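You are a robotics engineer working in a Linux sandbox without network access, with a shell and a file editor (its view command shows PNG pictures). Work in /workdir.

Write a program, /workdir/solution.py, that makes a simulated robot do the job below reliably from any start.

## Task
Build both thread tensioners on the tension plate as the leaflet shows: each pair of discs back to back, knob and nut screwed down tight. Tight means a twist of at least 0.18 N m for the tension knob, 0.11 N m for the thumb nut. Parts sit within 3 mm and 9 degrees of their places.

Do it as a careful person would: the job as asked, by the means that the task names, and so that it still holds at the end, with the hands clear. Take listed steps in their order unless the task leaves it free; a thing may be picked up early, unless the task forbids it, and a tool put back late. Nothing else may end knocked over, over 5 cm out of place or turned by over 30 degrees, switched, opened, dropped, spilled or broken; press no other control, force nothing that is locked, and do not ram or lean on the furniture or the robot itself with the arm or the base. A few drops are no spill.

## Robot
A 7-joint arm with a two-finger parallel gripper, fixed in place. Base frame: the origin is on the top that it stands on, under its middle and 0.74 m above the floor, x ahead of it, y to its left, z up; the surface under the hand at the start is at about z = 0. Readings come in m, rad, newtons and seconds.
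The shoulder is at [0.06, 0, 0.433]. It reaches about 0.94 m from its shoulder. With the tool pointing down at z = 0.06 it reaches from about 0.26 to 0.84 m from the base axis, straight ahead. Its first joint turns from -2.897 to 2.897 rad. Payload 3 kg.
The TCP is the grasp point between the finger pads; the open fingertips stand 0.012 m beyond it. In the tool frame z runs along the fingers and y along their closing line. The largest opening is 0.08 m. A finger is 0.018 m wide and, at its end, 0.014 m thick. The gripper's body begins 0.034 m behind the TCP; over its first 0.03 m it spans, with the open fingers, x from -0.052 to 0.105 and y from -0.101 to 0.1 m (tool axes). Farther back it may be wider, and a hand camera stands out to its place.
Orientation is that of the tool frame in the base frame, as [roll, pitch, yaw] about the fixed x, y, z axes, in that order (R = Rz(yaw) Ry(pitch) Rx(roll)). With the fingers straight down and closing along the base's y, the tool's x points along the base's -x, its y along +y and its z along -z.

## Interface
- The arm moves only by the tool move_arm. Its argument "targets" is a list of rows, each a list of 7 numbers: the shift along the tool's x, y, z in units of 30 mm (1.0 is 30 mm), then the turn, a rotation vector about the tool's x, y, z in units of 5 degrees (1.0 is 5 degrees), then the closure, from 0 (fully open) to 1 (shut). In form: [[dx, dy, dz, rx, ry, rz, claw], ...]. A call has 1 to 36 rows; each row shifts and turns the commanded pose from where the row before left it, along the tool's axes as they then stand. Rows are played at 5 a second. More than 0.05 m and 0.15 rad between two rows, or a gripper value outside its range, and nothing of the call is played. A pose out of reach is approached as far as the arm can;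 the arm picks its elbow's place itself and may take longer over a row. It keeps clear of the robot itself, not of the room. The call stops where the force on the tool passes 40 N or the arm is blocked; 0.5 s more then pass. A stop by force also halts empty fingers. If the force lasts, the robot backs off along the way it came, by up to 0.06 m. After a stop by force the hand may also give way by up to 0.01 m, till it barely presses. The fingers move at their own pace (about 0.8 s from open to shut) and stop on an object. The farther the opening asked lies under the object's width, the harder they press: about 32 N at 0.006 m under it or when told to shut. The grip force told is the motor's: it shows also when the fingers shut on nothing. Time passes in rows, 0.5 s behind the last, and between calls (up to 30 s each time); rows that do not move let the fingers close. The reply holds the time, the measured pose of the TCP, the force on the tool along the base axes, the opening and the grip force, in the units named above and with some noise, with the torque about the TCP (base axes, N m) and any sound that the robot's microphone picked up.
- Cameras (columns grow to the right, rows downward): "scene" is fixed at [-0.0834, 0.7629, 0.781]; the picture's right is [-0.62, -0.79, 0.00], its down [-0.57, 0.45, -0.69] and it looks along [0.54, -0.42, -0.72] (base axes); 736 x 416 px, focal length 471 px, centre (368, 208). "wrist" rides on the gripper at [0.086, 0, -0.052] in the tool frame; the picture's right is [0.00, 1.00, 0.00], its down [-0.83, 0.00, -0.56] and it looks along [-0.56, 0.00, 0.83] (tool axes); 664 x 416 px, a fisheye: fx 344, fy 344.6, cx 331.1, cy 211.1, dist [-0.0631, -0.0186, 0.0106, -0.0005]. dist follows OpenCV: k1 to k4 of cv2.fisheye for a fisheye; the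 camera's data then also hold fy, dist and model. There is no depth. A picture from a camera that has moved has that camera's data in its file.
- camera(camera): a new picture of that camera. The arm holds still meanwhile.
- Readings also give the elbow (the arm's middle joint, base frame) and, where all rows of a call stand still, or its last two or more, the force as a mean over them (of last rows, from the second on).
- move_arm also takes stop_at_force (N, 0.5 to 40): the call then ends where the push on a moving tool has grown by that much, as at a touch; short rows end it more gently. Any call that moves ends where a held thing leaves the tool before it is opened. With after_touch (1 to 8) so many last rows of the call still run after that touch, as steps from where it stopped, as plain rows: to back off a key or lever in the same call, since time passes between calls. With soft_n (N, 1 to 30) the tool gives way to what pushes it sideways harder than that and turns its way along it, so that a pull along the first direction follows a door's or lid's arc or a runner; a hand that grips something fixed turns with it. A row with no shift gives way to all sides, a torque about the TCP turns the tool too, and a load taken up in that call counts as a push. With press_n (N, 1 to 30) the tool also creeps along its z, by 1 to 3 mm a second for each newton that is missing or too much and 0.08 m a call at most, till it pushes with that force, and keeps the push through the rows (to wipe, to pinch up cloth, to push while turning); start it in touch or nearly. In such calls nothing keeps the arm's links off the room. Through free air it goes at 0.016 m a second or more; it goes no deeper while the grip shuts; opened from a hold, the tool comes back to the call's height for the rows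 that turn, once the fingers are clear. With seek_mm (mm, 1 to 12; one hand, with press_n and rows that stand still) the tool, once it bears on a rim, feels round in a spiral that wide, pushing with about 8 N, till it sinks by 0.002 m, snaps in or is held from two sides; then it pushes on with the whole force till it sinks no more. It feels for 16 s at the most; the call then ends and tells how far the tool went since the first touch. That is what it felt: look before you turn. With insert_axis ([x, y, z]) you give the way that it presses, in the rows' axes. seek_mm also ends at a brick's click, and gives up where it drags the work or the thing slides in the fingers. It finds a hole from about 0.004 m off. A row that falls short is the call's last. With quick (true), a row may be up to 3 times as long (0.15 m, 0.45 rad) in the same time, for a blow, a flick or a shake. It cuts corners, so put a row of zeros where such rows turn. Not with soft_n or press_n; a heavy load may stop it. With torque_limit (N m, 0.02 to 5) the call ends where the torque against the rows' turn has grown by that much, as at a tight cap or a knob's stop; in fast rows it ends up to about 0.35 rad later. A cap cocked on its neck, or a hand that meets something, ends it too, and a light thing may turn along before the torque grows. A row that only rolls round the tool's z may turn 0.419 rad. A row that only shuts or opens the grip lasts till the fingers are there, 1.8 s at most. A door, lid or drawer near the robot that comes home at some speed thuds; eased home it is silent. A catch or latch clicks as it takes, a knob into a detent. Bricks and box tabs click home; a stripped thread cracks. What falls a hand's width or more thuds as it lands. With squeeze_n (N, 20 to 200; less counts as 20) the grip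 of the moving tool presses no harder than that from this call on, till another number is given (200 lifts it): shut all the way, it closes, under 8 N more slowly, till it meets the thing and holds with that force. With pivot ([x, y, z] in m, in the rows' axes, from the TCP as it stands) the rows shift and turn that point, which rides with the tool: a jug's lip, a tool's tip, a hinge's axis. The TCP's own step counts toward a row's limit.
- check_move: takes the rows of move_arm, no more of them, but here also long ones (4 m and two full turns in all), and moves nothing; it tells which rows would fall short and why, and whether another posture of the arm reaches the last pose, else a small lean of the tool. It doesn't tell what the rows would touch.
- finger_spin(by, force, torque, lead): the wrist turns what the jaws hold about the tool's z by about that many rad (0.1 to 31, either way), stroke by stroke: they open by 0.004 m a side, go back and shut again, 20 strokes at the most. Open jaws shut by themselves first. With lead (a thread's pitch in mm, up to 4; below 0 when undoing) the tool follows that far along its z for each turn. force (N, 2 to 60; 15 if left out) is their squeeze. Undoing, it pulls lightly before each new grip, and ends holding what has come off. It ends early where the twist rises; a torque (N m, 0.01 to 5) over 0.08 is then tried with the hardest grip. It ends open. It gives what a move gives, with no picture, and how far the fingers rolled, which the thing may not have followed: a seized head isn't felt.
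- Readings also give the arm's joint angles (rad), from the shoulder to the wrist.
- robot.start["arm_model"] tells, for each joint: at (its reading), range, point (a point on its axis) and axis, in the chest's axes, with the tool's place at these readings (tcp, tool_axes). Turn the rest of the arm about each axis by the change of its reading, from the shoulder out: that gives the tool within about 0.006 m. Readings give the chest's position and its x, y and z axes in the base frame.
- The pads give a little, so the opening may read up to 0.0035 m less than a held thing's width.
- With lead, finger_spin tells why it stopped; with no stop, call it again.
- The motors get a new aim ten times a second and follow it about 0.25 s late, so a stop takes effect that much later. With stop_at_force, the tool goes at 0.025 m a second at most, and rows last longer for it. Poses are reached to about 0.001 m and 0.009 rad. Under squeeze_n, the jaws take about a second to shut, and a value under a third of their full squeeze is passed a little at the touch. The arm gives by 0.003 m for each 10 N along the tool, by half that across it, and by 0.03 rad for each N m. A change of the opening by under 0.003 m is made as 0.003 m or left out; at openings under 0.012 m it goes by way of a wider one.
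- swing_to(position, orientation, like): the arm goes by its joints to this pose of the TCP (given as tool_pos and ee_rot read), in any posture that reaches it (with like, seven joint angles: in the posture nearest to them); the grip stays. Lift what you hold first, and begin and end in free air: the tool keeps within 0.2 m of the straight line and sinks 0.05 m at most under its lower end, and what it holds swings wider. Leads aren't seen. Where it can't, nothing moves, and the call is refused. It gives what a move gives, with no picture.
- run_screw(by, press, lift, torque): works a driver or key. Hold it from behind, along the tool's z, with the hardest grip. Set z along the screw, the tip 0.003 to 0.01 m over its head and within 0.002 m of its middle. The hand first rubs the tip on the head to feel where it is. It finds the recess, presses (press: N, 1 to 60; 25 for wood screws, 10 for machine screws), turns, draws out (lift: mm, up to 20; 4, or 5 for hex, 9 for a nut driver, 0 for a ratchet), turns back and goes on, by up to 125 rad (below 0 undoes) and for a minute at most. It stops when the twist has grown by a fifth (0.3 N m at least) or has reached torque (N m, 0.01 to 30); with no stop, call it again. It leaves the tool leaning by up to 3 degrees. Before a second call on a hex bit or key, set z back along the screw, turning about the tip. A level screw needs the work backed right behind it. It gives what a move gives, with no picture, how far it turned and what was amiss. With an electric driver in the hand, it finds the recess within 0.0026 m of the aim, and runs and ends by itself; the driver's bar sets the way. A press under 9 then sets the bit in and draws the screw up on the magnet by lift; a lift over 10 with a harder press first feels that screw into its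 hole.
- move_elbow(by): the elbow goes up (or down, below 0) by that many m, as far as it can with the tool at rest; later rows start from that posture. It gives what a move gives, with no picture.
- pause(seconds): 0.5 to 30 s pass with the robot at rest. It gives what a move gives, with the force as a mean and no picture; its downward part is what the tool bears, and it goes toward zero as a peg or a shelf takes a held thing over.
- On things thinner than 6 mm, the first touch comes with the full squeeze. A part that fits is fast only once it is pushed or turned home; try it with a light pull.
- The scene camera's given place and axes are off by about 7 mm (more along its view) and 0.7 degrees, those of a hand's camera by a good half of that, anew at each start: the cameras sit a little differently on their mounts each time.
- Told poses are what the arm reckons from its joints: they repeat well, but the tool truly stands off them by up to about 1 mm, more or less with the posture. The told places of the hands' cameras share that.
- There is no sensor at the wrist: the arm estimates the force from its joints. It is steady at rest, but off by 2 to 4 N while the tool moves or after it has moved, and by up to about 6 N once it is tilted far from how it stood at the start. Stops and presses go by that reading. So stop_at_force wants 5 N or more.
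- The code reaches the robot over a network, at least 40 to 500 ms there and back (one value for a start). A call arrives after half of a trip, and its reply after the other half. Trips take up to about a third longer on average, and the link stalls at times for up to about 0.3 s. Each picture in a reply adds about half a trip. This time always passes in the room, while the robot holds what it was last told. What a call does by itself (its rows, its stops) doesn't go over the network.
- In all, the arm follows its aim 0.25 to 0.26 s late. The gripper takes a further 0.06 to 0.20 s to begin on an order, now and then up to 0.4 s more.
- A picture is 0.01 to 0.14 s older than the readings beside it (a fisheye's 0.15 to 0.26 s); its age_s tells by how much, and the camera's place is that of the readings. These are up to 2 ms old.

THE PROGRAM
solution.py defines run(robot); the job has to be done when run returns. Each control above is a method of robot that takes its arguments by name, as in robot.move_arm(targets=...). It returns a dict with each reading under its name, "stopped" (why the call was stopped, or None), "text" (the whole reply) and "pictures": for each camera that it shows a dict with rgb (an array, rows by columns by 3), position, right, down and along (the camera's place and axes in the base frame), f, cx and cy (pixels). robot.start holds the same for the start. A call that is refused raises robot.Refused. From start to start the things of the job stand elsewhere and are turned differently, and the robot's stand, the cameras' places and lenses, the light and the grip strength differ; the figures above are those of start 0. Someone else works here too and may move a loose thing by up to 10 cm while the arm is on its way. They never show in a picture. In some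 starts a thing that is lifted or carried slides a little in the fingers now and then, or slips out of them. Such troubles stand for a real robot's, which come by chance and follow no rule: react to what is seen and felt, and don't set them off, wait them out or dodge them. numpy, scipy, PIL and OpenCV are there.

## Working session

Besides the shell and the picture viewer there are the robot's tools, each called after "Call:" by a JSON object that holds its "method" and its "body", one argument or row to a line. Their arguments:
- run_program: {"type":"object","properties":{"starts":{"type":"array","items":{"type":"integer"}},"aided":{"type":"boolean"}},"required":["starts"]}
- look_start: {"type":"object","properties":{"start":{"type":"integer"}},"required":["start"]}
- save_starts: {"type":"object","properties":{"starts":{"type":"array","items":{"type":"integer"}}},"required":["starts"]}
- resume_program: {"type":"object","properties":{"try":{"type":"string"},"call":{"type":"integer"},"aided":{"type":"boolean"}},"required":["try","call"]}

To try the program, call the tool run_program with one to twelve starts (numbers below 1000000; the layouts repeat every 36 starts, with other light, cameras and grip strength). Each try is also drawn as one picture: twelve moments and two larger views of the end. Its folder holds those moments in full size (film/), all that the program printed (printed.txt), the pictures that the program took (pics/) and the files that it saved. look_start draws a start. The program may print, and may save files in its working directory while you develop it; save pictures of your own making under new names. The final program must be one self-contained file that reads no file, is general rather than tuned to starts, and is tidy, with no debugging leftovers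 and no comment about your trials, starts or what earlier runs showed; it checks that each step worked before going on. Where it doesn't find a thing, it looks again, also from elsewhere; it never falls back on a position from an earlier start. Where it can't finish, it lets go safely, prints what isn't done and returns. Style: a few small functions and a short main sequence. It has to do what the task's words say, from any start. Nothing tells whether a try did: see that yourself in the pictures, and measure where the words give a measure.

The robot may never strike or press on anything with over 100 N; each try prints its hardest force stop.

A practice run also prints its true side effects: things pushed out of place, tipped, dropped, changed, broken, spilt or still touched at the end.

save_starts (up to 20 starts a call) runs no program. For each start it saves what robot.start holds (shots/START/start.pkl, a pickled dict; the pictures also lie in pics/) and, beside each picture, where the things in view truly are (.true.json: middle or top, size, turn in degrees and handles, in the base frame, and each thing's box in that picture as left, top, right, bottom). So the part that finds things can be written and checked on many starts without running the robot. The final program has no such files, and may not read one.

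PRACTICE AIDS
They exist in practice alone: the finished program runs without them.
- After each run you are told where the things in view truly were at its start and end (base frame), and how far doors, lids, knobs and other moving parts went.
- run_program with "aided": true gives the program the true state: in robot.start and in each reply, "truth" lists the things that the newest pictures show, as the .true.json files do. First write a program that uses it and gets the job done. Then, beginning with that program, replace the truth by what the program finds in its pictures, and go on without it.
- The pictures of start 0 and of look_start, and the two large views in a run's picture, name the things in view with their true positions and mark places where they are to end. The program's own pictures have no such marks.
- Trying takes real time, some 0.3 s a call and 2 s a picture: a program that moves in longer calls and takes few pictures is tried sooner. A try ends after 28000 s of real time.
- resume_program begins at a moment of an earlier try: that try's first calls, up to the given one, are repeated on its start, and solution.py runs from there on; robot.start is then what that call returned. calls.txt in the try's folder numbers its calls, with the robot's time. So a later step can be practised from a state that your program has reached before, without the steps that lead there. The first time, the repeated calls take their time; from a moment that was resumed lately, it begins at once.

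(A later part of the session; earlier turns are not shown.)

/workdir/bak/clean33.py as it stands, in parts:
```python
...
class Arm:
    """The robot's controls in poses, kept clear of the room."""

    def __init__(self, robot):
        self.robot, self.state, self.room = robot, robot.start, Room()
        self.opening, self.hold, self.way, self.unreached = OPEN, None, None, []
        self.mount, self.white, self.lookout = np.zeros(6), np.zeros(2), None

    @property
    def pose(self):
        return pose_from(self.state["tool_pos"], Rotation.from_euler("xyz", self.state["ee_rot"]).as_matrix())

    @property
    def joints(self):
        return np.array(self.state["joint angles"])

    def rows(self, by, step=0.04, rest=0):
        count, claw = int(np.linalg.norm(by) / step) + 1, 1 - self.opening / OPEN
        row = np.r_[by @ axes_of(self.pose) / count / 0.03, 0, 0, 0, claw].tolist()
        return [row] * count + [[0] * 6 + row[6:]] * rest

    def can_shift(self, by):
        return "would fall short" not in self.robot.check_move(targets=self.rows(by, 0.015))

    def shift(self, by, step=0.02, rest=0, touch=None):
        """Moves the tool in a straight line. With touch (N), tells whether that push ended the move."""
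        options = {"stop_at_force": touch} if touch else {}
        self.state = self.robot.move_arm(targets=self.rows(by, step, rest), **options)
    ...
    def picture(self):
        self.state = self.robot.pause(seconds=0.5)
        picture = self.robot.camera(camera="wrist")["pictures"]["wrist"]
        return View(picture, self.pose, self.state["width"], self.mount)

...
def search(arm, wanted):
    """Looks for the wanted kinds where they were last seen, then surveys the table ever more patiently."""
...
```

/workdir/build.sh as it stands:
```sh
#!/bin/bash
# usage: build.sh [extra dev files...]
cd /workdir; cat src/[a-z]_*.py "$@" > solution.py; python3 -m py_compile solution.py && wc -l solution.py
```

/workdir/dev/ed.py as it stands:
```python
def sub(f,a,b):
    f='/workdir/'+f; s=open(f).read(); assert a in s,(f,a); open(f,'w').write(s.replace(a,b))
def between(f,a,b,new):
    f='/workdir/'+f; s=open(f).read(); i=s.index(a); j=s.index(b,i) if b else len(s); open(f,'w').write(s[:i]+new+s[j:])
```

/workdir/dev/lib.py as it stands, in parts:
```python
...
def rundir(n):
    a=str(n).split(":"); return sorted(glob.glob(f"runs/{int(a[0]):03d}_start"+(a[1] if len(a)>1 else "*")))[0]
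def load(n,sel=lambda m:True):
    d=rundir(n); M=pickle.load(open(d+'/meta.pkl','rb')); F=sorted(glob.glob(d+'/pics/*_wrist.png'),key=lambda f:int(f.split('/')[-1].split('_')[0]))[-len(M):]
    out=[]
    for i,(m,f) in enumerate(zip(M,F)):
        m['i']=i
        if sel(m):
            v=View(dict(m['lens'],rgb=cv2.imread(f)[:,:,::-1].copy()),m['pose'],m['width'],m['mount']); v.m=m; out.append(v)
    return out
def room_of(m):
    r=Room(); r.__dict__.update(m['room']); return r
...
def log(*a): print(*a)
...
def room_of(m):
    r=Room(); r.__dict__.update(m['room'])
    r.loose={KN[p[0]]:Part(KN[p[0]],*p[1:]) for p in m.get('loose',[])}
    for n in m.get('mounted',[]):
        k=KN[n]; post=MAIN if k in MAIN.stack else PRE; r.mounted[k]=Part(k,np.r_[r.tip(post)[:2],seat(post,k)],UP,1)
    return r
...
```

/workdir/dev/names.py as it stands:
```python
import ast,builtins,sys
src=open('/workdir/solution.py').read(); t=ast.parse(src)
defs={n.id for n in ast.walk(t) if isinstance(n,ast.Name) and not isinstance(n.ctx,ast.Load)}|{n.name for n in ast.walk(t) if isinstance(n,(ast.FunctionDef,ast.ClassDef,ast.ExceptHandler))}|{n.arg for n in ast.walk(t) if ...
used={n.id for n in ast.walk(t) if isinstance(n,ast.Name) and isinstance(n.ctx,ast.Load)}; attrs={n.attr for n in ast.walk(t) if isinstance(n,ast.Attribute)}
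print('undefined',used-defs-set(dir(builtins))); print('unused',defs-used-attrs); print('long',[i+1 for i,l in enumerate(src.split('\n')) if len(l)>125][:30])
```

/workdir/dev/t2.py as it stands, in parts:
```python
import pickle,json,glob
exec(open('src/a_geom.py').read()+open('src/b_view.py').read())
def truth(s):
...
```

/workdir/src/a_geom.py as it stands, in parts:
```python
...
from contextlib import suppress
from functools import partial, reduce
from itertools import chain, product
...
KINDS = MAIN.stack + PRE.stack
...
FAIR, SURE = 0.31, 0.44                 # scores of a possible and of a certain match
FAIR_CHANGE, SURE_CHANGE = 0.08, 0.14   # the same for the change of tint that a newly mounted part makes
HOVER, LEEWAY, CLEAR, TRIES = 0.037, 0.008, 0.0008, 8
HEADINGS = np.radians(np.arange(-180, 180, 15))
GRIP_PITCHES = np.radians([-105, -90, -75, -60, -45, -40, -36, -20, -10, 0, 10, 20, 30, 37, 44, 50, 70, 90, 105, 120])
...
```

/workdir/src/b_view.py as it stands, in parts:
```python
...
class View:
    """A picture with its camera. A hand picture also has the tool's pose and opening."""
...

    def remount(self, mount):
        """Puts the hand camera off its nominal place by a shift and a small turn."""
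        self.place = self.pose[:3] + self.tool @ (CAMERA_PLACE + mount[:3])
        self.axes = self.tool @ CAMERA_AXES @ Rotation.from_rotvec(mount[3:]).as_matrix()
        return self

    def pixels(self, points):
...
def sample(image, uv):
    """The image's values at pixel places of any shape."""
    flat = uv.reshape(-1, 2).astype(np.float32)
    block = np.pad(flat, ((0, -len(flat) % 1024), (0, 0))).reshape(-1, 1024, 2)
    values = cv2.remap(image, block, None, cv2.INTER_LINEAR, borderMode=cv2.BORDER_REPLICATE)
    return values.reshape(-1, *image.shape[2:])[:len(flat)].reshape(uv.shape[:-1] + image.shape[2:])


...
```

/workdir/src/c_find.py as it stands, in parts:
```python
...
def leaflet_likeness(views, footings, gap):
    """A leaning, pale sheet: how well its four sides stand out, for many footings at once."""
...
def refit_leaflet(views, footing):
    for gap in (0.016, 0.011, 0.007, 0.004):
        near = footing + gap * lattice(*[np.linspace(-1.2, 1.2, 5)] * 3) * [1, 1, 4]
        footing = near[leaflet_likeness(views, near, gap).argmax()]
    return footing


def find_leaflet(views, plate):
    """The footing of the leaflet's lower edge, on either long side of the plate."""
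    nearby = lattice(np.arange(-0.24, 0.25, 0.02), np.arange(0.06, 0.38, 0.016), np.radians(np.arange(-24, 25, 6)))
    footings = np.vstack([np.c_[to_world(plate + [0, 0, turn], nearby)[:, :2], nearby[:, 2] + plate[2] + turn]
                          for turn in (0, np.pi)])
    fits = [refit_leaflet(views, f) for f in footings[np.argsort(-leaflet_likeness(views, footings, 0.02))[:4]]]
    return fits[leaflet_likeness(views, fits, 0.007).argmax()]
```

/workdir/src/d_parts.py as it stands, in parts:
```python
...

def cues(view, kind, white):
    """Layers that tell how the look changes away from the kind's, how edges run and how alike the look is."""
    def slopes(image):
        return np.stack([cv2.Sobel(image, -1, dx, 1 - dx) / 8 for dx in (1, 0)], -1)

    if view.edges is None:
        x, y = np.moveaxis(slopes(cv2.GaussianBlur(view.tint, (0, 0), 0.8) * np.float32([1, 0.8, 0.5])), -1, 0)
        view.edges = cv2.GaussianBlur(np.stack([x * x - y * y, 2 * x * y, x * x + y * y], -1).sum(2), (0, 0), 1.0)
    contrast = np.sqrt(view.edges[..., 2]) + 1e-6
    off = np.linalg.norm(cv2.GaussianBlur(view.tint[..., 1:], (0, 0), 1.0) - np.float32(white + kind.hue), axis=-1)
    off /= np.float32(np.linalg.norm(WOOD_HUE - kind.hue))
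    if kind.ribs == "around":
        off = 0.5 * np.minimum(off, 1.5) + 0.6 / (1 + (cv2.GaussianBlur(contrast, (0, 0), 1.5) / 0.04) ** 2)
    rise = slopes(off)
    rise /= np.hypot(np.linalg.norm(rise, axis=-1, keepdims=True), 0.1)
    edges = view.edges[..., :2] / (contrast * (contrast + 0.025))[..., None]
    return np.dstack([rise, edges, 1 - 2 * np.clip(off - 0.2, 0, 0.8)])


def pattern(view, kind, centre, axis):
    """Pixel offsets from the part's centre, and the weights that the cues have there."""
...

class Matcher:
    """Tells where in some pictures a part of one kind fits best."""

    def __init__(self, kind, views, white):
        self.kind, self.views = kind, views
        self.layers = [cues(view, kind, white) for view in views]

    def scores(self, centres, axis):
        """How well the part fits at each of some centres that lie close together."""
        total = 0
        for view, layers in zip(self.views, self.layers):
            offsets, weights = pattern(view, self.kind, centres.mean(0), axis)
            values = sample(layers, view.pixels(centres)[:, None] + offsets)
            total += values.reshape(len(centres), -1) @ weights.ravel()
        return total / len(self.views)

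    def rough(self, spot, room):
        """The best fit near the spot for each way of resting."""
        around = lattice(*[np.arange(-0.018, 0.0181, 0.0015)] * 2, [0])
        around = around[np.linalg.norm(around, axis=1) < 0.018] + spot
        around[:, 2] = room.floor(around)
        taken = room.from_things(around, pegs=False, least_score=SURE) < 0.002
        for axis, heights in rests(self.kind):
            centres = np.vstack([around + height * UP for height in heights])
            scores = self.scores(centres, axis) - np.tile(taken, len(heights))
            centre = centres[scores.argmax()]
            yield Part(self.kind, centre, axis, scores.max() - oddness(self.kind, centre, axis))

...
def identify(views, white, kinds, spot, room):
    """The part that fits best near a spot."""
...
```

```bash
cd /workdir; cat src/h_hand.py
```

```text
# ---------------------------------------------------------------- planning the handling
# A hold gives a part's centre and axis in the tool's axes, and the pose in which it was taken.
# A way is a pose, the shift that backs the tool out of it, and the posture at the end of that shift.

Hold = namedtuple("Hold", "kind centre axis pose")
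Way = namedtuple("Way", "pose back joints")


def in_hand(pose, part):
    return Hold(part.kind, (part.centre - pose[:3]) @ axes_of(pose), part.axis @ axes_of(pose), pose)


def in_room(pose, hold):
    return Part(hold.kind, pose[:3] + axes_of(pose) @ hold.centre, axes_of(pose) @ hold.axis, 0)


def grip_width(hold):
    return hold.kind.band if abs(hold.axis[1]) > 0.7 else 2 * hold.kind.radius


def slanting(pose):
    return HOVER * unit(UP - axes_of(pose)[:, 2])


def ways(arm, poses, costs, width, back=slanting, gap=CLEAR):
    """The ways to those poses that the hand can get to and open in, the best first."""
    balls = hand_balls(width + LEEWAY)
    costs = costs + sum(2 * (abs(poses - pose).max(1) < 0.012) for pose in arm.unreached)
    for index, joints in arm.ranked(poses, costs, gap, balls) if len(poses) else []:
        pose, out = poses[index], back(poses[index])
        above = postures(shifted(pose, out)[None])[0]
        change = np.nan_to_num(abs(above - joints).max(1), nan=np.inf)
        path = np.linspace(pose[:3], pose[:3] + out, 8)
        gaps = arm.room.clearance(path, np.tile(axes_of(pose), (8, 1, 1)), balls)
        if change.min() < 0.4 and gaps.min() > gap and gaps[-1] > 0.004:
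            yield Way(pose, out, above[change.argmin()])


def grasps(arm, part, endwise=False, skew=0, gap=CLEAR):
    """The ways to take a part across its band, or a lying one by its ends. The jaws square a skew."""
    spin, pitch, aside, depth = lattice(HEADINGS, GRIP_PITCHES, np.linspace(-0.009, 0.009, 7),
                                        np.linspace(0.006, 0.015, 7)).T
    lean = heading_of(part.axis) if abs(part.axis[2]) < 0.999 else arm.room.plate[2]
    turns = Rotation.from_euler("ZY", [lean + skew, 0 if endwise else np.arccos(part.axis[2])])
    turns = turns * Rotation.from_euler("ZY", np.c_[spin, pitch])
    axes = turns.as_matrix() @ FINGERS_DOWN
    fair = (abs(axes[:, 2, 1]) < 0.27) & (axes[:, 2, 2] < -0.55) & (abs(np.sin(spin)) >= 0.99 * endwise)
    if endwise:
        fair &= depth < 0.012 + 0.45 * part.kind.radius
    else:
        fair &= (abs(aside) < 0.007) & (depth < 0.011) & (abs(aside) + depth < 0.017 - 4 * part.kind.taper)
    places = part.centre - axes[:, :, 0] * aside[:, None] - axes[:, :, 2] * depth[:, None]
    poses = np.c_[places[fair], turns[fair].as_euler("ZYX")] if fair.any() else np.zeros((0, 6))
    costs = 2e4 * aside ** 2 + 7e4 * (depth - 0.006) ** 2 + 3 * ((abs(pitch) > 0.9) & (abs(pitch) < 1.25))
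    costs = costs[fair] + abs(poses[:, 4:]) @ [1.5, 4]
    back = (lambda _: HOVER * UP) if part.kind.pegged else slanting
    return ways(arm, poses, costs, part.kind.band if endwise else 2 * part.kind.radius, back, gap)


def placings(hold, centres, headings, pitch, roll=0):
    """Poses that put the held part's centre at each of the centres, with each of the headings."""
    poses = np.array([[*centre, heading, pitch, roll] for centre in centres for heading in headings]).reshape(-1, 6)
    poses[:, :3] -= axes_of(poses) @ hold.centre
    return poses


def upright_pitch(hold):
    return np.arctan2(hold.axis[0], -hold.axis[2])


def seat(post, kind):
    """The height of a part's centre in the finished stack."""
    below = post.stack[:post.stack.index(kind)]
    return BOSS_Z + sum(other.mouths[1] - other.mouths[0] for other in below) - kind.mouths[0]


def entry(room, post, pose, hold):
    """The tool's place at which the held part's hole meets the post's tip."""
    return room.tip(post) - axes_of(pose) @ (hold.centre + hold.kind.mouths[0] * hold.axis)


def mountings(post, arm, hold):
    """The ways to put the held part on its post. What is screwed has to be in line with the tool."""
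    kind, room = hold.kind, arm.room
    if kind.hub and (hold.axis[2] > -0.998 or abs(hold.centre[0]) > 0.002):
        return []
    lowest = seat(post, kind)
    heights = [lowest] if kind.hub else np.arange(lowest + 0.003, post.top - kind.mouths[0] - 0.01, 0.002)
    poses = placings(hold, lattice(*room.tip(post)[:2, None], heights), room.plate[2] + HEADINGS, upright_pitch(hold))
    return ways(arm, poses, 30 * poses[:, 2], grip_width(hold),
                lambda pose: (post.top + 0.036 - in_room(pose, hold).centre[2]) * UP)


def free_spots(room):
    """A few open spots on the table, in easy reach."""
    spots = to_world(room.plate, lattice(np.arange(-0.3, 0.31, 0.05), np.arange(-0.25, 0.11, 0.05), [0]))
    slabs = [from_slab(board, BOARD_HALF, 1, spots) + 0.02 for board in room.boards]
    space = np.minimum.reduce([*slabs, from_slab(room.plate, PLINTH_HALF, 1, spots),
                               room.from_things(spots), room.from_tall(spots, 0) - 0.08])
    return spots[np.argsort(abs(apart(spots, SHOULDER) - 0.45) - 4 * np.minimum(space, 0.1))[:3]]


def standings(arm, hold):
    """The ways to stand the held part upright on the table or, where the hand needs height, on the plate."""
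    room = arm.room
    spots = np.vstack([free_spots(room), to_world(room.plate, [-0.005, -0.02, SHEET_Z])])
    poses = placings(hold, spots + (0.0005 - hold.kind.bottom) * UP, room.plate[2] + HEADINGS, upright_pitch(hold))
    return ways(arm, poses, 30 * poses[:, 2], grip_width(hold))


def layings(arm, hold):
    """The ways to lay the held part down where the hand can take it again at a slant."""
    axis = in_room(hold.pose, hold).axis
    slants = np.array([[*spot[:2], 0.02, heading, 0.85, 0] for spot in free_spots(arm.room) for heading in HEADINGS])
    for index, _ in arm.ranked(slants, np.zeros(len(slants)), 0.002, hand_balls(OPEN))[:6]:
        centre = np.r_[slants[index, :2], reach_down(hold.kind, axis) + 0.0007]
        poses = placings(hold, [centre], [hold.pose[3] + slants[index, 3] - heading_of(axis)], *hold.pose[4:])
        yield from ways(arm, poses, np.zeros(1), grip_width(hold))


def varied(choices):
    """The first few ways that differ in how the tool is turned."""
    found = {}
    for way in choices:
        found.setdefault(tuple(way.pose[3:].round(2)), way)
        if len(found) == 8:
            break
    return list(found.values())


def serving(goal, arm, part, choices):
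    """Those ways to take a part after which the goal can be reached."""
    usable = {}
    for way in choices:
        hold = in_hand(way.pose, part)
        key = round(hold.axis[0], 2), round(hold.axis[2], 2), round(hold.centre[0], 3)
        if key not in usable:
            usable[key] = any(goal(arm, hold))
        if usable[key]:
            yield way


def plan(arm, part, post):
    """How to take a part so as to mount it, or else to put it where it is easier to take.

    Gives some ways to take it, the part with the axis that they count on, and the goal, if there is any.
    """
    down = lying(part.axis)
    ends = [part, part._replace(axis=-part.axis)] if down and part.kind.either_way else [part]
    options = [(partial(mountings, post),)] * bool(post) + [(standings,)] * down
    options += [(layings if down else standings, endwise, skew, gap) for gap in (CLEAR, -CLEAR)
                for skew in (0, 0.09, -0.09, 0.3, -0.3, 0.45, -0.45) for endwise in (False, True)[:1 + down]]
    for (goal, *manner), end in product(options, ends):
        found = varied(serving(goal, arm, end, grasps(arm, end, *manner)))
        if found:
            return found, end, goal
    return [], part, None


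# ---------------------------------------------------------------- handling the parts

def hover(arm, choices):
    """Goes to the start of the first way that the arm can follow, and gives that way."""
    for way in varied(choices):
        if arm.go(way.joints) and arm.can_shift(-way.back):
            arm.way = way
            return way
        arm.unreached.append(way.pose)
    raise Trouble("the hand cannot get there")


def back_out(arm, step=0.015, touch=None):
    """Leaves by the way that the hand came; tells whether something held it back."""
    way = arm.way
    held_back = way is not None and arm.shift(way.pose[:3] + way.back - arm.pose[:3], step, touch=touch)
    if not held_back:
        arm.way = None
    return held_back


def holding(arm):
    pressing = arm.opening == 0 and arm.state["grasp_force"] > 5
    return arm.hold and pressing and -0.0037 < arm.state["width"] - grip_width(arm.hold) < 0.0015


def check_grip(arm):
    if not holding(arm):
        raise Trouble(f"the {arm.hold.kind.name} is not between the fingers")


def let_go(arm):
    kind, spot = in_room(arm.pose, arm.hold)[:2]
    arm.room.last_seen[kind] = np.r_[spot[:2], arm.room.floor(spot) + 0.01]
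    arm.jaws(max(grip_width(arm.hold), arm.state["width"] * (arm.opening == 0)) + LEEWAY)
    arm.hold = None
    back_out(arm)


def look_again(arm, part):
    """The part as measured with one more picture, if it has not been moved."""
    view = arm.picture()
    if not well_seen(view, arm.room, part.centre + part.kind.radius * lattice([-0.5, 0.5], [-0.5, 0.5], [0])).all():
        return part
    now = Matcher(part.kind, [view], arm.white).refine(part, freedoms(part.axis)[:2])
    if now.score < 0.6 * part.score - 0.11 or apart(now.centre, part.centre) > 0.003:
        raise Trouble(f"the {part.kind.name} is no longer where it was")
    return Matcher(part.kind, [*part.views, view], arm.white).refine(part, freedoms(part.axis))


def take(arm, choices, part):
    """Takes a part and lifts it."""
    arm.jaws(grip_width(in_hand(choices[0].pose, part)) + LEEWAY)
    way = hover(arm, choices)
    now = look_again(arm, part)
    arm.way = way._replace(pose=shifted(way.pose, now.centre - part.centre))
    place = arm.way.pose[:3]
    if not any(arm.shift(stop - arm.pose[:3], 0.004, touch=9) for stop in (place + 0.3 * way.back, place)):
        arm.settle(place)
    if np.linalg.norm(arm.pose[:3] - place) > 0.003:
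        arm.unreached.append(way.pose)
        raise Trouble(f"the fingers met something at the {part.kind.name}")
    hold = in_hand(arm.pose, now)
    squared = [0, 1, 0] if abs(hold.axis[1]) > 0.7 else [1, 0, 1]
    arm.hold = hold._replace(centre=hold.centre * [1, 0, 1], axis=unit(hold.axis * squared))
    arm.jaws(0)
    check_grip(arm)
    if back_out(arm, 0.005, touch=15):
        let_go(arm)
        raise Trouble(f"the {part.kind.name} did not come up")
    check_grip(arm)


def put_aside(arm, choices):
    """Puts the held part down and measures it there; it has most likely stayed as it was left."""
    way = hover(arm, choices)
    left = in_room(way.pose, arm.hold)
    arm.shift(way.pose[:3] - arm.pose[:3], 0.003, touch=7)
    let_go(arm)
    found = inspect(arm, left.centre, [left.kind], [])
    stayed = Matcher(left.kind, found.views, arm.white).refine(left, freedoms(left.axis))
    part = best_first([found, stayed._replace(score=stayed.score + 0.1, views=found.views)])[0]
    if part.score > FAIR:
        arm.room.loose[part.kind] = part


def nudge(arm, spots, by):
    """Sets the shut fingertips lightly at one of the spots and moves them along the table from there."""
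    arm.jaws(0)
    poses = np.array([[*spot + 0.012 * UP, heading, pitch, 0]
                      for spot in spots for heading in HEADINGS for pitch in (0, 0.3, 0.6)])
    way = hover(arm, ways(arm, poses, 5 * poses[:, 4] + 30 * apart(poses, spots[0]), 0))
    arm.shift(way.pose[:3] - arm.pose[:3], 0.004, touch=7)
    arm.shift(-0.007 * UP, 0.0007, touch=6)
    arm.shift(by - 0.001 * UP, 0.003, touch=14)
    arm.way = way._replace(pose=arm.pose)
    back_out(arm)


def draw_out(arm, part):
    """Draws a flat part out of a corner under the fingertips; tells whether it is such a part."""
    if part.kind.band > 0.6 * part.kind.radius:
        return False
    room, steps = arm.room, 0.015 * axis_of(*lattice([np.pi / 2], HEADINGS).T)
    spots = part.centre + np.array([steps, 2 * steps, 3 * steps])
    space = np.min([room.from_things(spots)] + [from_slab(*slab[:2], 1, spots) for slab in room.slabs()], 0)
    step = steps[space.sum(0).argmax()]
    nudge(arm, [part.centre + reach_down(part.kind, -part.axis) * UP], 3 * step)
    room.last_seen[part.kind] = part.centre + 2 * step
    return True


def ease_leaflet(arm, part):
    """Eases one end of the leaflet back, only once, if it keeps the arm from a part; tells whether it did."""
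    room, footing = arm.room, arm.room.leaflet
    side = np.sign(to_local(footing, part.centre)[0])
    push = to_world([0, 0, footing[2]], [0, 0.08, 0])
    slide = np.r_[0.52 * push[:2], 0.165 * side]
    room.leaflet = footing + 1.3 * slide
    helps = not room.eased and any(grasps(arm, part))
    room.leaflet = footing
    if helps:
        room.eased = True
        nudge(arm, to_world(footing, lattice([0.2 * side, 0.19 * side], [-0.018], [0.012])), push)
        room.leaflet = footing + slide
        room.leaflet = refit_leaflet([face_leaflet(arm, room.leaflet)], room.leaflet)
    return helps


def slip_on(arm, post):
    """Slips the held part over the post, feeling for the hole if it misses."""
    tip = entry(arm.room, post, arm.pose, arm.hold)
    above = 0.002
    for aim in tip + to_world([0, 0, arm.pose[3]], FEELERS):
        arm.settle(aim + above * UP)
        blocked = arm.shift(-(above + 0.007) * UP, 0.0015, touch=7)
        check_grip(arm)
        if not blocked:
            arm.shift(np.r_[aim[:2], arm.way.pose[2]] - arm.pose[:3], 0.004, touch=10)
            return
        above = max(above, arm.pose[2] + 0.0015 - tip[2])
        arm.shift((tip[2] + above - arm.pose[2]) * UP)
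    raise Trouble(f"the {arm.hold.kind.name} does not go over the post")


def set_on(arm, post):
    """Sets the held knob or nut on the post's tip, also if it has slid down in the fingers."""
    arm.settle(entry(arm.room, post, arm.pose, arm.hold) + 0.008 * UP)
    if not arm.shift(-0.014 * UP, 0.001, touch=7):
        raise Trouble(f"the {arm.hold.kind.name} did not meet the post")


def feel_on_post(arm, post, kind):
    """Shuts the fingers where a knob or nut would be if it sat loose on its post."""
    hold = Hold(kind, 0.006 * UP, -UP, None)
    arm.jaws(grip_width(hold) + LEEWAY)
    way = hover(arm, mountings(post, arm, hold))
    arm.shift(way.pose[:3] + 0.003 * UP - arm.pose[:3], 0.004, touch=9)
    arm.hold = hold._replace(pose=arm.pose)
    arm.jaws(0)


def tighten(arm, post):
    for _ in range(5):
        arm.state = arm.robot.finger_spin(by=25, force=15, lead=post.lead, torque=post.torque)
        arm.opening = arm.state["width"]
        if "torque" in (arm.state["stopped"] or ""):
            return
    raise Trouble(f"the {arm.hold.kind.name} does not get tight")


def change(before, after, part):
    """How much the place of a part differs between two pictures, their exposure aside."""
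    angle, share, level = lattice(HEADINGS, np.linspace(0.55, 1, 4), np.linspace(-0.5, 0.5, 5)).T
    radius = share * part.kind.radius
    points = part.centre + np.c_[radius * np.cos(angle), radius * np.sin(angle), level * part.kind.band]
    old, new = (sample(cv2.GaussianBlur(view.tint, (0, 0), 1.5), view.pixels(points)) for view in (before, after))
    return np.linalg.norm(new - old - np.median(after.tint - before.tint, (0, 1)), axis=1).mean()


def standing_proud(view, part, white):
    """How far above its place a picture shows a part."""
    shifts = lattice(*[[-0.0005, 0, 0.0005]] * 2, np.arange(-0.004, 0.01, 0.0005))
    return shifts[Matcher(part.kind, [view], white).scores(part.centre + shifts, UP).argmax(), 2]


def confirm(arm, post, kind, least_change):
    """Counts a part as mounted if it has turned up on its seat; a knob or nut has to be all the way down."""
    room, (before, joints) = arm.room, arm.lookout
    part = Part(kind, np.r_[room.tip(post)[:2], seat(post, kind)], UP, 1)
    arm.jaws(OPEN)
    if not arm.go(joints):
        raise Trouble("there is no clear way to look at the post")
    after = arm.picture()
    proud = kind.hub and standing_proud(after, part, arm.white) > 0.003
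    if change(before, after, part) > least_change and not proud:
        room.mounted[kind], arm.lookout = part, (after, joints)
    return kind in room.mounted


def finish(arm, post):
    """Leaves the held part on its post, screwed down tight if it has a thread."""
    kind = arm.hold.kind
    if kind.hub:
        check_grip(arm)
        tighten(arm, post)
    let_go(arm)
    if not confirm(arm, post, kind, FAIR_CHANGE):
        raise Trouble(f"the {kind.name} is not down on its seat")


def finish_fallen(arm, post, kind):
    """Finishes a part that has fallen onto its post; tells whether it was there."""
    if not kind.hub:
        return confirm(arm, post, kind, SURE_CHANGE)
    feel_on_post(arm, post, kind)
    if holding(arm):
        finish(arm, post)
    else:
        let_go(arm)
    return kind in arm.room.mounted


def advance(arm, post, kind, mount):
    """Brings a part one step nearer to its place; without mount, only to where it is easy to take."""
    room = arm.room
    if kind in room.last_seen and apart(room.last_seen[kind], room.tip(post)) < 0.007:
        if finish_fallen(arm, post, kind):
            return
        del room.last_seen[kind]
    search(arm, [kind])
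    if kind not in room.loose:
        raise Missing(f"the {kind.name} is not to be seen")
    part = room.loose.pop(kind)
    room.last_seen[kind] = part.centre
    covers = any(apart(other.centre, part.centre) < other.kind.radius + kind.radius for other in room.loose.values())
    choices, end, goal = plan(arm, part, None if covers and not mount else post)
    if goal is None:
        if not (ease_leaflet(arm, part) or draw_out(arm, part)):
            raise Trouble(f"there is no way to take the {kind.name}")
    elif goal in (standings, layings):
        take(arm, choices, end)
        put_aside(arm, goal(arm, arm.hold))
    elif mount:
        take(arm, choices, end)
        hover(arm, goal(arm, arm.hold))
        (set_on if kind.hub else slip_on)(arm, post)
        finish(arm, post)
    else:
        room.loose[kind] = part


def recover(arm):
    """Puts down what is still held and gets the hand clear."""
    if holding(arm):
        with suppress(Trouble):
            back_out(arm)
            put_aside(arm, chain(standings(arm, arm.hold), layings(arm, arm.hold)))
    if arm.opening == 0 and arm.state["width"] > 0.002:
        arm.shift(-arm.pose[2] * UP, 0.015, touch=7)
    if arm.hold:
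        let_go(arm)
    back_out(arm)


def handle(arm, post, kind, mount=True):
    """Mounts a part or only makes it easy to take, trying anew after a setback; tells whether that worked."""
    for _ in range(TRIES if mount else 2):
        try:
            advance(arm, post, kind, mount)
            if kind in arm.room.mounted or not mount:
                return True
        except (Trouble, arm.robot.Refused) as trouble:
            print(f"Setback with the {kind.name}: {trouble}")
            with suppress(Trouble, arm.robot.Refused):
                recover(arm)
            if isinstance(trouble, Missing):
                break
    return False


def build(arm, post):
    """Mounts a post's parts in their order; each is checked from where the bare post was looked at."""
    arm.lookout = arm.look_at(arm.room.tip(post), 0.14, elevation=0.8), arm.joints
    for kind in post.stack:
        if not handle(arm, post, kind):
            break


def run(robot):
    arm = Arm(robot)
    try:
        arm.shift(max(0.38 - arm.pose[2], 0) * UP)
        measure_plate(arm)
        search(arm, KINDS)
        for post, kind in ((MAIN, RING), (MAIN, KNOB), (PRE, NUT)):
            handle(arm, post, kind, mount=False)
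        for post in (MAIN, PRE):
            build(arm, post)
        arm.shift(max(0.22 - arm.pose[2], 0) * UP)
    except (Trouble, robot.Refused) as trouble:
        print(f"Giving up: {trouble}")
    missing = [kind.name for kind in KINDS if kind not in arm.room.mounted]
    print(f"Not done: {', '.join(missing)}." if missing else "Both tensioners are built and tight.")
```

Call:
{"method": "run_program", "body": {
  "starts": [201,203]
}}

```text
start 201: the program ran to its end; ended at 887 s after 461 calls; force stops 0; side effects: none; picture: runs/034_start201/film.png
truly, at the start (base frame, m): felt washer middle [0.142, 0.387, 0.021], turned -175.0 degrees; large tension disc middle [0.279, 0.399, 0.017], turned -175.0 degrees; large tension disc middle [0.601, 0.309, 0.021], turned 179.0 degrees; pressure collar middle [0.204, 0.463, 0.023], turned -175.0 degrees; large coil spring middle [0.44, 0.227, 0.008], turned 45.0 degrees; scale ring middle [0.167, 0.188, 0.006], turned 171.0 degrees; small tension disc middle [0.669, 0.238, 0.017], turned 179.0 degrees; small tension disc middle [0.273, 0.469, 0.021], turned -175.0 degrees; small coil spring middle [0.658, 0.213, 0.013], turned -23.0 degrees; tension knob middle [0.345, 0.489, 0.011], turned -174.0 degrees; thumb nut middle [0.641, 0.428, 0.009], turned 20.0 degrees; leaflet middle [0.466, 0.037, 0.133], turned -164.0 degrees; peg board middle [0.669, 0.273, 0.012], turned 179.0 degrees
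truly, at the end (base frame, m): large tension disc middle [0.389, 0.315, 0.044], turned 155.0 degrees; large tension disc middle [0.39, 0.315, 0.05], turned -166.0 degrees; pressure collar middle [0.39, 0.315, 0.054], turned 170.0 degrees; scale ring middle [0.39, 0.315, 0.08], turned -134.0 degrees; small tension disc middle [0.47, 0.315, 0.039], turned 179.0 degrees; small tension disc middle [0.471, 0.315, 0.045], turned -160.0 degrees; small coil spring middle [0.47, 0.315, 0.056], turned 44.0 degrees; tension knob middle [0.39, 0.315, 0.097], turned 166.0 degrees; thumb nut middle [0.47, 0.315, 0.077], turned 107.0 degrees; leaflet middle [0.466, 0.037, 0.133], turned -164.0 degrees; peg board middle [0.669, 0.273, 0.012], turned 179.0 degrees; peg board middle [0.208, 0.428, 0.012], turned -175.0 degrees
start (97, 97) uint8
plate_guesses (111, 115) (122, 129)
plate_guesses (127, 129) (138, 138)
find_leaflet (138, 138) (144, 302)
measure_plate (98, 98) (112, 305)
identify (229, 305) (208, 349)
identify (219, 349) (221, 362)
identify (240, 362) (243, 376)
identify (261, 376) (263, 383)
identify (283, 383) (284, 388)
identify (326, 388) (326, 403)
identify (345, 403) (367, 437)
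identify (406, 437) (394, 447)
identify (408, 447) (443, 494)
search (112, 305) (462, 494)
search (462, 494) (462, 494)
plan (462, 494) (459, 553)
handle (462, 494) (468, 553)
search (468, 553) (468, 553)
handle (468, 553) (432, 553)
search (432, 553) (432, 553)
plan (432, 553) (432, 558)
handle (432, 553) (432, 558)
search (432, 558) (432, 558)
handle (432, 558) (433, 558)
search (433, 558) (433, 558)
handle (433, 558) (459, 558)
search (459, 558) (459, 558)
handle (459, 558) (459, 558)
search (459, 558) (459, 558)
handle (459, 558) (453, 558)
search (453, 558) (453, 558)
handle (453, 558) (452, 558)
search (452, 558) (452, 558)
handle (452, 558) (433, 558)
search (433, 558) (433, 558)
handle (433, 558) (433, 558)
search (433, 558) (433, 558)
handle (433, 558) (459, 558)
search (459, 558) (459, 558)
handle (459, 558) (459, 558)
search (459, 558) (459, 558)
handle (459, 558) (459, 558)
search (459, 558) (459, 558)
handle (459, 558) (459, 558)
Both tensioners are built and tight.
end (178, 558)

start 203: the program ran to its end; ended at 832 s after 414 calls; force stops 0; side effects: none; picture: runs/034_start203/film.png
truly, at the start (base frame, m): felt washer middle [0.305, 0.091, 0.021], turned 118.0 degrees; large tension disc middle [0.369, -0.031, 0.017], turned 118.0 degrees; large tension disc middle [0.579, -0.314, 0.021], turned 138.0 degrees; pressure collar middle [0.399, 0.063, 0.023], turned 118.0 degrees; large coil spring middle [0.727, -0.488, 0.008], turned 57.0 degrees; scale ring middle [0.338, 0.139, 0.014], turned -105.0 degrees; small tension disc middle [0.584, -0.413, 0.017], turned 138.0 degrees; small tension disc middle [0.431, 0.002, 0.021], turned 118.0 degrees; small coil spring middle [0.676, -0.454, 0.02], turned 169.0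 degrees; tension knob middle [0.457, -0.333, 0.011], turned -16.0 degrees; thumb nut middle [0.679, -0.234, 0.009], turned -36.0 degrees; peg board middle [0.368, 0.047, 0.012], turned 118.0 degrees
truly, at the end (base frame, m): large tension disc middle [0.428, -0.194, 0.044], turned 73.0 degrees; large tension disc middle [0.428, -0.195, 0.05], turned 153.0 degrees; pressure collar middle [0.428, -0.195, 0.054], turned 90.0 degrees; scale ring middle [0.428, -0.194, 0.08], turned -134.0 degrees; small tension disc middle [0.484, -0.252, 0.039], turned 138.0 degrees; small tension disc middle [0.484, -0.252, 0.045], turned 103.0 degrees; small coil spring middle [0.485, -0.251, 0.056], turned -176.0 degrees; tension knob middle [0.428, -0.194, 0.097], turned -6.0 degrees; thumb nut middle [0.484, -0.251, 0.077], turned 20.0 degrees; peg board middle [0.608, -0.387, 0.012], turned 138.0 degrees; leaflet middle [0.235, -0.422, 0.133], turned 145.0 degrees; peg board middle [0.368, 0.047, 0.012], turned 118.0 degrees
start (97, 97) uint8
plate_guesses (112, 115) (122, 130)
plate_guesses (127, 130) (138, 138)
find_leaflet (138, 138) (144, 302)
measure_plate (98, 98) (126, 305)
identify (234, 305) (207, 356)
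identify (226, 356) (228, 363)
identify (246, 363) (248, 376)
identify (268, 376) (271, 390)
identify (288, 390) (291, 401)
identify (372, 401) (375, 443)
identify (427, 443) (449, 449)
search (126, 305) (449, 449)
search (449, 449) (449, 449)
plan (449, 449) (418, 544)
handle (449, 449) (418, 544)
search (418, 544) (418, 544)
handle (418, 544) (462, 544)
search (462, 544) (462, 544)
handle (462, 544) (419, 544)
search (419, 544) (419, 544)
handle (419, 544) (419, 544)
search (419, 544) (419, 544)
handle (419, 544) (465, 544)
search (465, 544) (465, 544)
handle (465, 544) (439, 544)
search (439, 544) (439, 544)
handle (439, 544) (451, 544)
search (451, 544) (451, 544)
handle (451, 544) (425, 544)
search (425, 544) (425, 544)
handle (425, 544) (419, 544)
search (419, 544) (419, 544)
handle (419, 544) (419, 544)
search (419, 544) (419, 544)
handle (419, 544) (439, 544)
search (439, 544) (439, 544)
handle (439, 544) (439, 544)
search (439, 544) (439, 544)
handle (439, 544) (439, 544)
search (439, 544) (439, 544)
handle (439, 544) (383, 544)
Both tensioners are built and tight.
end (383, 544)
```

```bash
cd /workdir; cat dev/lib.py; grep -n "Matcher(\|\.rgb\|\.tint\|\.edges\|\.lens" src/*.py
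```

```text
import pickle,json,glob,sys,time,os
os.chdir('/workdir')
for _f in sorted(glob.glob('/workdir/src/[a-z]_*.py')): exec(compile(open(_f).read(),_f,'exec'))
np.set_printoptions(suppress=True,linewidth=200,precision=4)
def rundir(n):
    a=str(n).split(":"); return sorted(glob.glob(f"runs/{int(a[0]):03d}_start"+(a[1] if len(a)>1 else "*")))[0]
def load(n,sel=lambda m:True):
    d=rundir(n); M=pickle.load(open(d+'/meta.pkl','rb')); F=sorted(glob.glob(d+'/pics/*_wrist.png'),key=lambda f:int(f.split('/')[-1].split('_')[0]))[-len(M):]
    out=[]
    for i,(m,f) in enumerate(zip(M,F)):
        m['i']=i
        if sel(m):
            v=View(dict(m['lens'],rgb=cv2.imread(f)[:,:,::-1].copy()),m['pose'],m['width'],m['mount']); v.m=m; out.append(v)
    return out
def room_of(m):
    r=Room(); r.__dict__.update(m['room']); return r
def truth(s):
    T={}
    for c in ('scene','wrist'):
        for t in json.load(open(f'shots/{s}/pics/000_{c}.true.json'))['things']: T[(t['name'],tuple(t['centre']))]=t
    return list(T.values())
def bgr(v,gamma=.75): return (255*(v.lens['rgb'][:,:,::-1]/255.)**gamma).astype(np.uint8)
def crop(v,X,w=50,h=50,k=3,draw=None,text=None,flip=True):
    c=np.clip(v.pixels(np.array(X,float)).round().astype(int),-100,[760,510])
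    im=cv2.copyMakeBorder(bgr(v),400,400,400,400,0)[c[1]+400-h:c[1]+400+h,c[0]+400-w:c[0]+400+w]
    im=cv2.resize(im,None,fx=k,fy=k,interpolation=cv2.INTER_CUBIC)
    if draw is not None:
        for q in (v.pixels(draw[:,:3])-c+[w,h]+.5)*k-.5: cv2.circle(im,tuple(int(a) for a in q.round()),0 if k<3 else 1,(0,255,0),-1)
    im=np.ascontiguousarray(im[::-1,::-1]) if flip else im
    if text:
        for j,t in enumerate(str(text).split('\n')): cv2.putText(im,t,(2,11+12*j),0,.38,(0,0,0),3);cv2.putText(im,t,(2,11+12*j),0,.38,(0,255,255),1)
    return im
def full(v,draw=None,k=1,text=None):
    im=bgr(v).copy()
    if k!=1: im=cv2.resize(im,None,fx=k,fy=k,interpolation=cv2.INTER_AREA)
    if draw is not None:
        for q in v.pixels(draw[:,:3])*k: cv2.circle(im,tuple(int(a) for a in q.round()),1,(0,255,0),-1)
    if text: cv2.putText(im,str(text),(2,12),0,.45,(0,255,255),1)
    return im
def grid(ims,n,path='v/a.png'):
    ims=list(ims)
    while len(ims)%n: ims.append(ims[0]*0)
    cv2.imwrite(path,np.vstack([np.hstack(ims[i:i+n]) for i in range(0,len(ims),n)]))
RUNS='12 13:1 13:4 13:8 13:21 13:33 14:5 14:7 14:10 14:19 14:20 14:22 14:24 14:29 14:30 15:6 15:13 15:18 15:15 15:32'.split()
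def all_truth(r):
    T={}
    for m in pickle.load(open(rundir(r)+'/meta.pkl','rb')):
        for t in m['truth']: T[t['name'],t['tilt']>170 if 'board' not in t['name'] else t['yaw']]=t
    return list(T.values())
def is_part(t): return t['size'][0]<.05 and any(k in t['name'] for k in('felt','disc','collar','spring','ring','knob','nut'))
def kind_of(t):
    n=t['name']; d=t['tilt']>90
    return {'felt washer':FELT,'large tension disc':LARGE_DOME if d else LARGE_DISH,'small tension disc':SMALL_DOME if d else SMALL_DISH,'pressure collar':COLLAR,'large coil spring':LARGE_SPRING,'small coil spring':SMALL_SPRING,'scale ring':RING,'tension knob':KNOB,'thumb nut':NUT}[n]
def white_of(V,room):
    P=to_world(room.plate,lattice(np.linspace(-.08,.08,20),np.linspace(-.033,.033,9),[.028]))
    return np.median(np.vstack([sample(v.tint,v.remount(V[-1].m['mount']).pixels(P))[v.shows(P)] for v in V if v.m['tag']=='plate']),0)[1:]
def pairs(V):
    D={}
    for v in V:
        if v.m['tag'][0]=='near': D.setdefault(str(v.m['tag'][1]),[]).append(v)
    return [(vs[0].m['tag'][1],vs) for vs in D.values() if len(vs)==2]
def floors_at(room,c):
    d=min(box_distance(to_local(b,np.r_[c[:2],0]),[*-BOARD_HALF,-1],[*BOARD_HALF,1]) for b in room.boards)
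    return np.array([0.]*int(d>-.015)+[BOARD_Z]*int(d<.015))
def log(*a): print(*a)
KN={k.name:k for k in KINDS}
class FakeRobot:
    start={'joint angles':[0,-.27,0,2.7,0,.68,0],'width':.04,'tool_pos':[.4,0,.3],'ee_rot':[3.14,0,3.14]}
def room_of(m):
    r=Room(); r.__dict__.update(m['room'])
    r.loose={KN[p[0]]:Part(KN[p[0]],*p[1:]) for p in m.get('loose',[])}
    for n in m.get('mounted',[]):
        k=KN[n]; post=MAIN if k in MAIN.stack else PRE; r.mounted[k]=Part(k,np.r_[r.tip(post)[:2],seat(post,k)],UP,1)
    return r
def first_truth(r):
    T={}
    for m in pickle.load(open(rundir(r)+'/meta.pkl','rb'))[:15]:
        for t in m['truth']:
            if is_part(t): T[kind_of(t)]=t
    return T
src/b_view.py:7:        self.lens, self.pose, self.width, self.edges = picture, pose, width, None
src/b_view.py:10:        self.tint = np.dstack([(r + g + b) / 3, r - b, r - 2 * g + b])
src/b_view.py:11:        self.rgb = rgb * (128 / max(np.median(rgb[40:280, 130:530]), 20))
src/b_view.py:26:        c, lens = (points - self.place) @ self.axes, self.lens
src/b_view.py:39:        inside = ((uv > 4) & (uv < np.array(self.rgb.shape[1::-1]) - 5)).all(-1)
src/b_view.py:42:        inside &= np.linalg.norm(uv - [self.lens["cx"], self.lens["cy"]], axis=-1) < 0.95 * self.lens["f"]
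src/b_view.py:110:    profile = np.mean([sample(view.rgb, across + k * along) for k in (-1.5, 0, 1.5)], 0)
src/c_find.py:11:    return np.dstack([sample(view.tint, view.pixels(grid)) * seen, seen])
src/c_find.py:103:        paleness = cv2.medianBlur(view.tint[..., 0] - 2 * view.tint[..., 1], 5)
src/d_parts.py:68:    if view.edges is None:
src/d_parts.py:69:        x, y = np.moveaxis(slopes(cv2.GaussianBlur(view.tint, (0, 0), 0.8) * np.float32([1, 0.8, 0.5])), -1, 0)
src/d_parts.py:70:        view.edges = cv2.GaussianBlur(np.stack([x * x - y * y, 2 * x * y, x * x + y * y], -1).sum(2), (0, 0), 1.0)
src/d_parts.py:71:    contrast = np.sqrt(view.edges[..., 2]) + 1e-6
src/d_parts.py:72:    off = np.linalg.norm(cv2.GaussianBlur(view.tint[..., 1:], (0, 0), 1.0) - np.float32(white + kind.hue), axis=-1)
src/d_parts.py:78:    edges = view.edges[..., :2] / (contrast * (contrast + 0.025))[..., None]
src/d_parts.py:161:    matchers = {kind: Matcher(kind, views, white) for kind in kinds}
src/f_setup.py:68:    arm.white = np.median(np.vstack([sample(view.tint, view.pixels(sheet))[view.shows(sheet), 1:] for view in views]), 0)
src/g_stock.py:8:        tint = (sample(view.tint, view.pixels(grid)) - [4, 0, 0]) * [30, 100, 100]
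src/h_hand.py:204:    now = Matcher(part.kind, [view], arm.white).refine(part, freedoms(part.axis)[:2])
src/h_hand.py:207:    return Matcher(part.kind, [*part.views, view], arm.white).refine(part, freedoms(part.axis))
src/h_hand.py:240:    stayed = Matcher(left.kind, found.views, arm.white).refine(left, freedoms(left.axis))
src/h_hand.py:336:    old, new = (sample(cv2.GaussianBlur(view.tint, (0, 0), 1.5), view.pixels(points)) for view in (before, after))
src/h_hand.py:337:    return np.linalg.norm(new - old - np.median(after.tint - before.tint, (0, 1)), axis=1).mean()
src/h_hand.py:343:    return shifts[Matcher(part.kind, [view], white).scores(part.centre + shifts, UP).argmax(), 2]
```

```bash
cd /workdir; cat src/[a-z]_*.py | diff - bak/clean33.py && echo "src unchanged"; ls runs | tail -3
```

```text
src unchanged
033_start211
034_start201
034_start203
```

```bash
cd /workdir; cat > /tmp/e.py <<'EOF'
import sys; sys.path.insert(0,'/workdir/dev')
from ed import *
sub('src/a_geom.py','from functools import partial, reduce','from functools import lru_cache, partial, reduce')
sub('src/a_geom.py','''FAIR_CHANGE, SURE_CHANGE = 0.08, 0.14   # the same for the change of tint that a newly mounted part makes
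''','''FAIR_CHANGE, SURE_CHANGE = 0.08, 0.14   # the same for the change of tint that a newly mounted part makes
WINDOW = 320                            # side of the square of pixels in which a part is matched
''')
sub('src/b_view.py','''        self.lens, self.pose, self.width, self.edges = picture, pose, width, None
        rgb = cv2.GaussianBlur(picture["rgb"].astype(np.float32), (0, 0), 0.7)
        r, g, b = np.moveaxis(np.log(rgb + 12), -1, 0)
        self.tint = np.dstack([(r + g + b) / 3, r - b, r - 2 * g + b])
        self.rgb = rgb * (128 / max(np.median(rgb[40:280, 130:530]), 20))
''','''        self.lens, self.pose, self.width = picture, pose, width
        self.size = np.array(picture["rgb"].shape[1::-1])
''')
sub('src/b_view.py','''    def remount(self, mount):''','''    @property
    def rgb(self):
        return cv2.GaussianBlur(self.lens["rgb"].astype(np.float32), (0, 0), 0.7)

    @property
    @lru_cache(maxsize=5)
    def tint(self):
        """Layers of brightness and hue; they are large, so only those of the last few pictures are kept."""
        r, g, b = np.moveaxis(np.log(self.rgb + 12), -1, 0)
        return np.dstack([(r + g + b) / 3, r - b, r - 2 * g + b])

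    def remount(self, mount):''')
sub('src/b_view.py','np.array(self.rgb.shape[1::-1]) - 5','self.size - 5')
sub('src/b_view.py','''    profile = np.mean([sample(view.rgb, across + k * along) for k in (-1.5, 0, 1.5)], 0)
''','''    rgb = view.rgb
    rgb *= 128 / max(np.median(rgb[40:280, 130:530]), 20)
    profile = np.mean([sample(rgb, across + k * along) for k in (-1.5, 0, 1.5)], 0)
''')
sub('src/d_parts.py','def cues(view, kind, white):','def cues(tint, kind, white):')
between('src/d_parts.py','    if view.edges is None:','    off /= ','''    x, y = np.moveaxis(slopes(cv2.GaussianBlur(tint, (0, 0), 0.8) * np.float32([1, 0.8, 0.5])), -1, 0)
    edges = cv2.GaussianBlur(np.stack([x * x - y * y, 2 * x * y, x * x + y * y], -1).sum(2), (0, 0), 1.0)
    contrast = np.sqrt(edges[..., 2]) + 1e-6
    off = np.linalg.norm(cv2.GaussianBlur(tint[..., 1:], (0, 0), 1.0) - np.float32(white + kind.hue), axis=-1)
''')
sub('src/d_parts.py','''    edges = view.edges[..., :2] / (contrast * (contrast + 0.025))[..., None]
''','''    edges = edges[..., :2] / (contrast * (contrast + 0.025))[..., None]
''')
between('src/d_parts.py','class Matcher:','    def rough','''class Matcher:
    """Tells where near a spot a part of one kind fits some pictures best."""

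    def __init__(self, kind, spot, views, white):
        self.kind, self.views = kind, views
        self.corners = [np.clip(view.pixels(spot) - WINDOW / 2, 0, view.size - WINDOW).astype(int) for view in views]
        self.layers = [cues(view.tint[y:y + WINDOW, x:x + WINDOW], kind, white)
                       for view, (x, y) in zip(views, self.corners)]

    def scores(self, centres, axis):
        """How well the part fits at each of some centres that lie close together."""
        total = 0
        for view, corner, layers in zip(self.views, self.corners, self.layers):
            offsets, weights = pattern(view, self.kind, centres.mean(0), axis)
            values = sample(layers, (view.pixels(centres) - corner)[:, None] + offsets)
            total += values.reshape(len(centres), -1) @ weights.ravel()
        return total / len(self.views)

''')
sub('src/d_parts.py','Matcher(kind, views, white) for','Matcher(kind, spot, views, white) for')
sub('src/h_hand.py','Matcher(part.kind, [','Matcher(part.kind, part.centre, [')
sub('src/h_hand.py','Matcher(left.kind, found','Matcher(left.kind, left.centre, found')
sub('src/c_find.py','''    fits = [refit_leaflet(views, f) for f in footings[np.argsort(-leaflet_likeness(views, footings, 0.02))[:4]]]
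''','''    scores = np.concatenate([leaflet_likeness(views, some, 0.02) for some in np.array_split(footings, 6)])
    fits = [refit_leaflet(views, footing) for footing in footings[np.argsort(-scores)[:4]]]
''')
EOF
python3 /tmp/e.py; ./build.sh; cat > dev/t40.py <<'EOF'
exec(open('/workdir/dev/lib.py').read())
import importlib.util
sp=importlib.util.spec_from_file_location('old','bak/clean33.py'); O=importlib.util.module_from_spec(sp); sp.loader.exec_module(O)
sizes=set()
for f in glob.glob('shots/*/pics/000_wrist.png'): sizes.add(cv2.imread(f).shape)
print(sizes)
import re
for r in sys.argv[1:]:
    V=load(r); L=open(rundir(r)+'/log.txt').read().splitlines()
    for l in L:
        m=re.search(r'inspect (\[.*?\]) (.*?) ([\d.-]+) tilt \d+ (\[.*?\])',l)
        if not m: continue
        spot=np.array(eval(m[1])); idx=eval(m[4]); vs=[V[i] for i in idx]; room=room_of(vs[-1].m); room.loose={}
        w=vs[-1].m['white']
        ov=[O.View(v.lens,v.pose,v.width,v.m['mount']) for v in vs]
        t=time.time(); a=identify(vs,w,KINDS,spot,room); t1=time.time(); b=O.identify(ov,w,O.KINDS,spot,room); t2=time.time()
        print(r,a.kind.name,b.kind.name==a.kind.name,round(a.score,3),round(a.score-b.score,4),round(np.linalg.norm(a.centre-b.centre)*1e3,3),round(t1-t,1),round(t2-t1,1))
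EOF
export OMP_NUM_THREADS=1; timeout 500 python3 dev/t40.py 32:109 32:76; python3 dev/names.py
```

```text
1532 solution.py
{(416, 664, 3)}
32:109 felt washer True 0.766 0.0 0.0 1.2 1.1
32:109 upper small disc True 0.751 0.0 0.0 3.2 2.8
32:109 lower small disc True 0.716 0.0 0.0 1.8 2.0
32:109 lower large disc True 0.827 0.0 0.0 2.8 3.5
32:109 upper large disc True 0.829 0.0 0.0 1.6 1.6
32:109 pressure collar True 0.814 0.0 0.0 0.7 0.7
32:109 tension knob True 0.635 0.0 0.0 0.7 0.8
32:109 large spring True 0.614 0.0 0.0 0.6 0.7
32:109 small spring True 0.567 0.0 0.0 0.7 0.9
32:109 scale ring True 0.73 0.0 0.0 2.4 2.5
32:109 tension knob True 0.547 0.0 0.0 5.2 5.5
32:109 thumb nut True 0.392 0.0 0.0 6.9 7.3
32:109 large spring True 0.176 0.0 0.0 5.5 5.4
32:109 large spring True 0.203 0.0 0.0 9.2 5.3
32:109 large spring True 0.614 0.0 0.0 0.7 1.1
32:109 thumb nut True 0.318 -0.0 0.0 6.0 6.5
32:109 tension knob True 0.562 0.0 0.0 5.0 5.1
32:109 thumb nut True 0.376 -0.0 0.0 12.3 7.4
32:109 thumb nut True 0.315 -0.0 0.048 6.1 6.3
32:109 thumb nut True 0.338 0.0 0.0 7.5 8.0
32:109 thumb nut True 0.364 0.0 0.0 3.8 4.1
32:109 thumb nut True 0.532 0.0 0.0 0.7 0.8
32:76 felt washer True 0.747 0.0 0.0 0.9 1.1
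32:76 lower small disc True 0.706 0.0 0.0 1.5 2.1
32:76 lower large disc True 0.795 0.0 0.0 5.0 3.0
32:76 upper small disc True 0.699 -0.0 0.0 1.6 1.7
32:76 upper large disc True 0.8 0.0 0.0 0.8 1.1
32:76 pressure collar True 0.812 0.0 0.0 1.1 1.3
32:76 tension knob True 0.549 0.0 0.0 0.9 1.0
32:76 large spring True 0.288 0.0 0.0 2.3 2.6
32:76 small spring True 0.568 0.0 0.0 0.9 1.1
32:76 scale ring True 0.581 0.0 0.0 6.6 5.0
32:76 thumb nut True 0.508 0.0 0.0 0.8 0.8
32:76 large spring True 0.142 0.0 0.0 7.8 8.8
32:76 pressure collar True 0.804 0.0 0.0 2.5 2.8
32:76 scale ring True 0.204 0.0 0.0 2.8 3.0
32:76 thumb nut True 0.117 0.0 0.0 4.0 4.5
32:76 large spring True 0.151 0.0 0.0 4.1 4.8
32:76 large spring True 0.296 0.0 0.0 3.4 3.8
32:76 large spring True 0.625 0.0 0.0 0.6 0.7
32:76 tension knob True 0.571 0.0 0.0 0.6 0.8
undefined set()
unused {None, '_', '__init__', 'run'}
long []
```

```bash
cd /workdir; ./build.sh; cp solution.py bak/clean35.py; (for i in $(seq 1 200); do sleep 10; ps -eo rss,cmd --sort=-rss | awk 'NR==2{printf "%d ", $1/1024}'; free -m | awk 'NR==2{print $3}'; done > /tmp/mem.txt 2>&1 &)
```

```text
1532 solution.py
```

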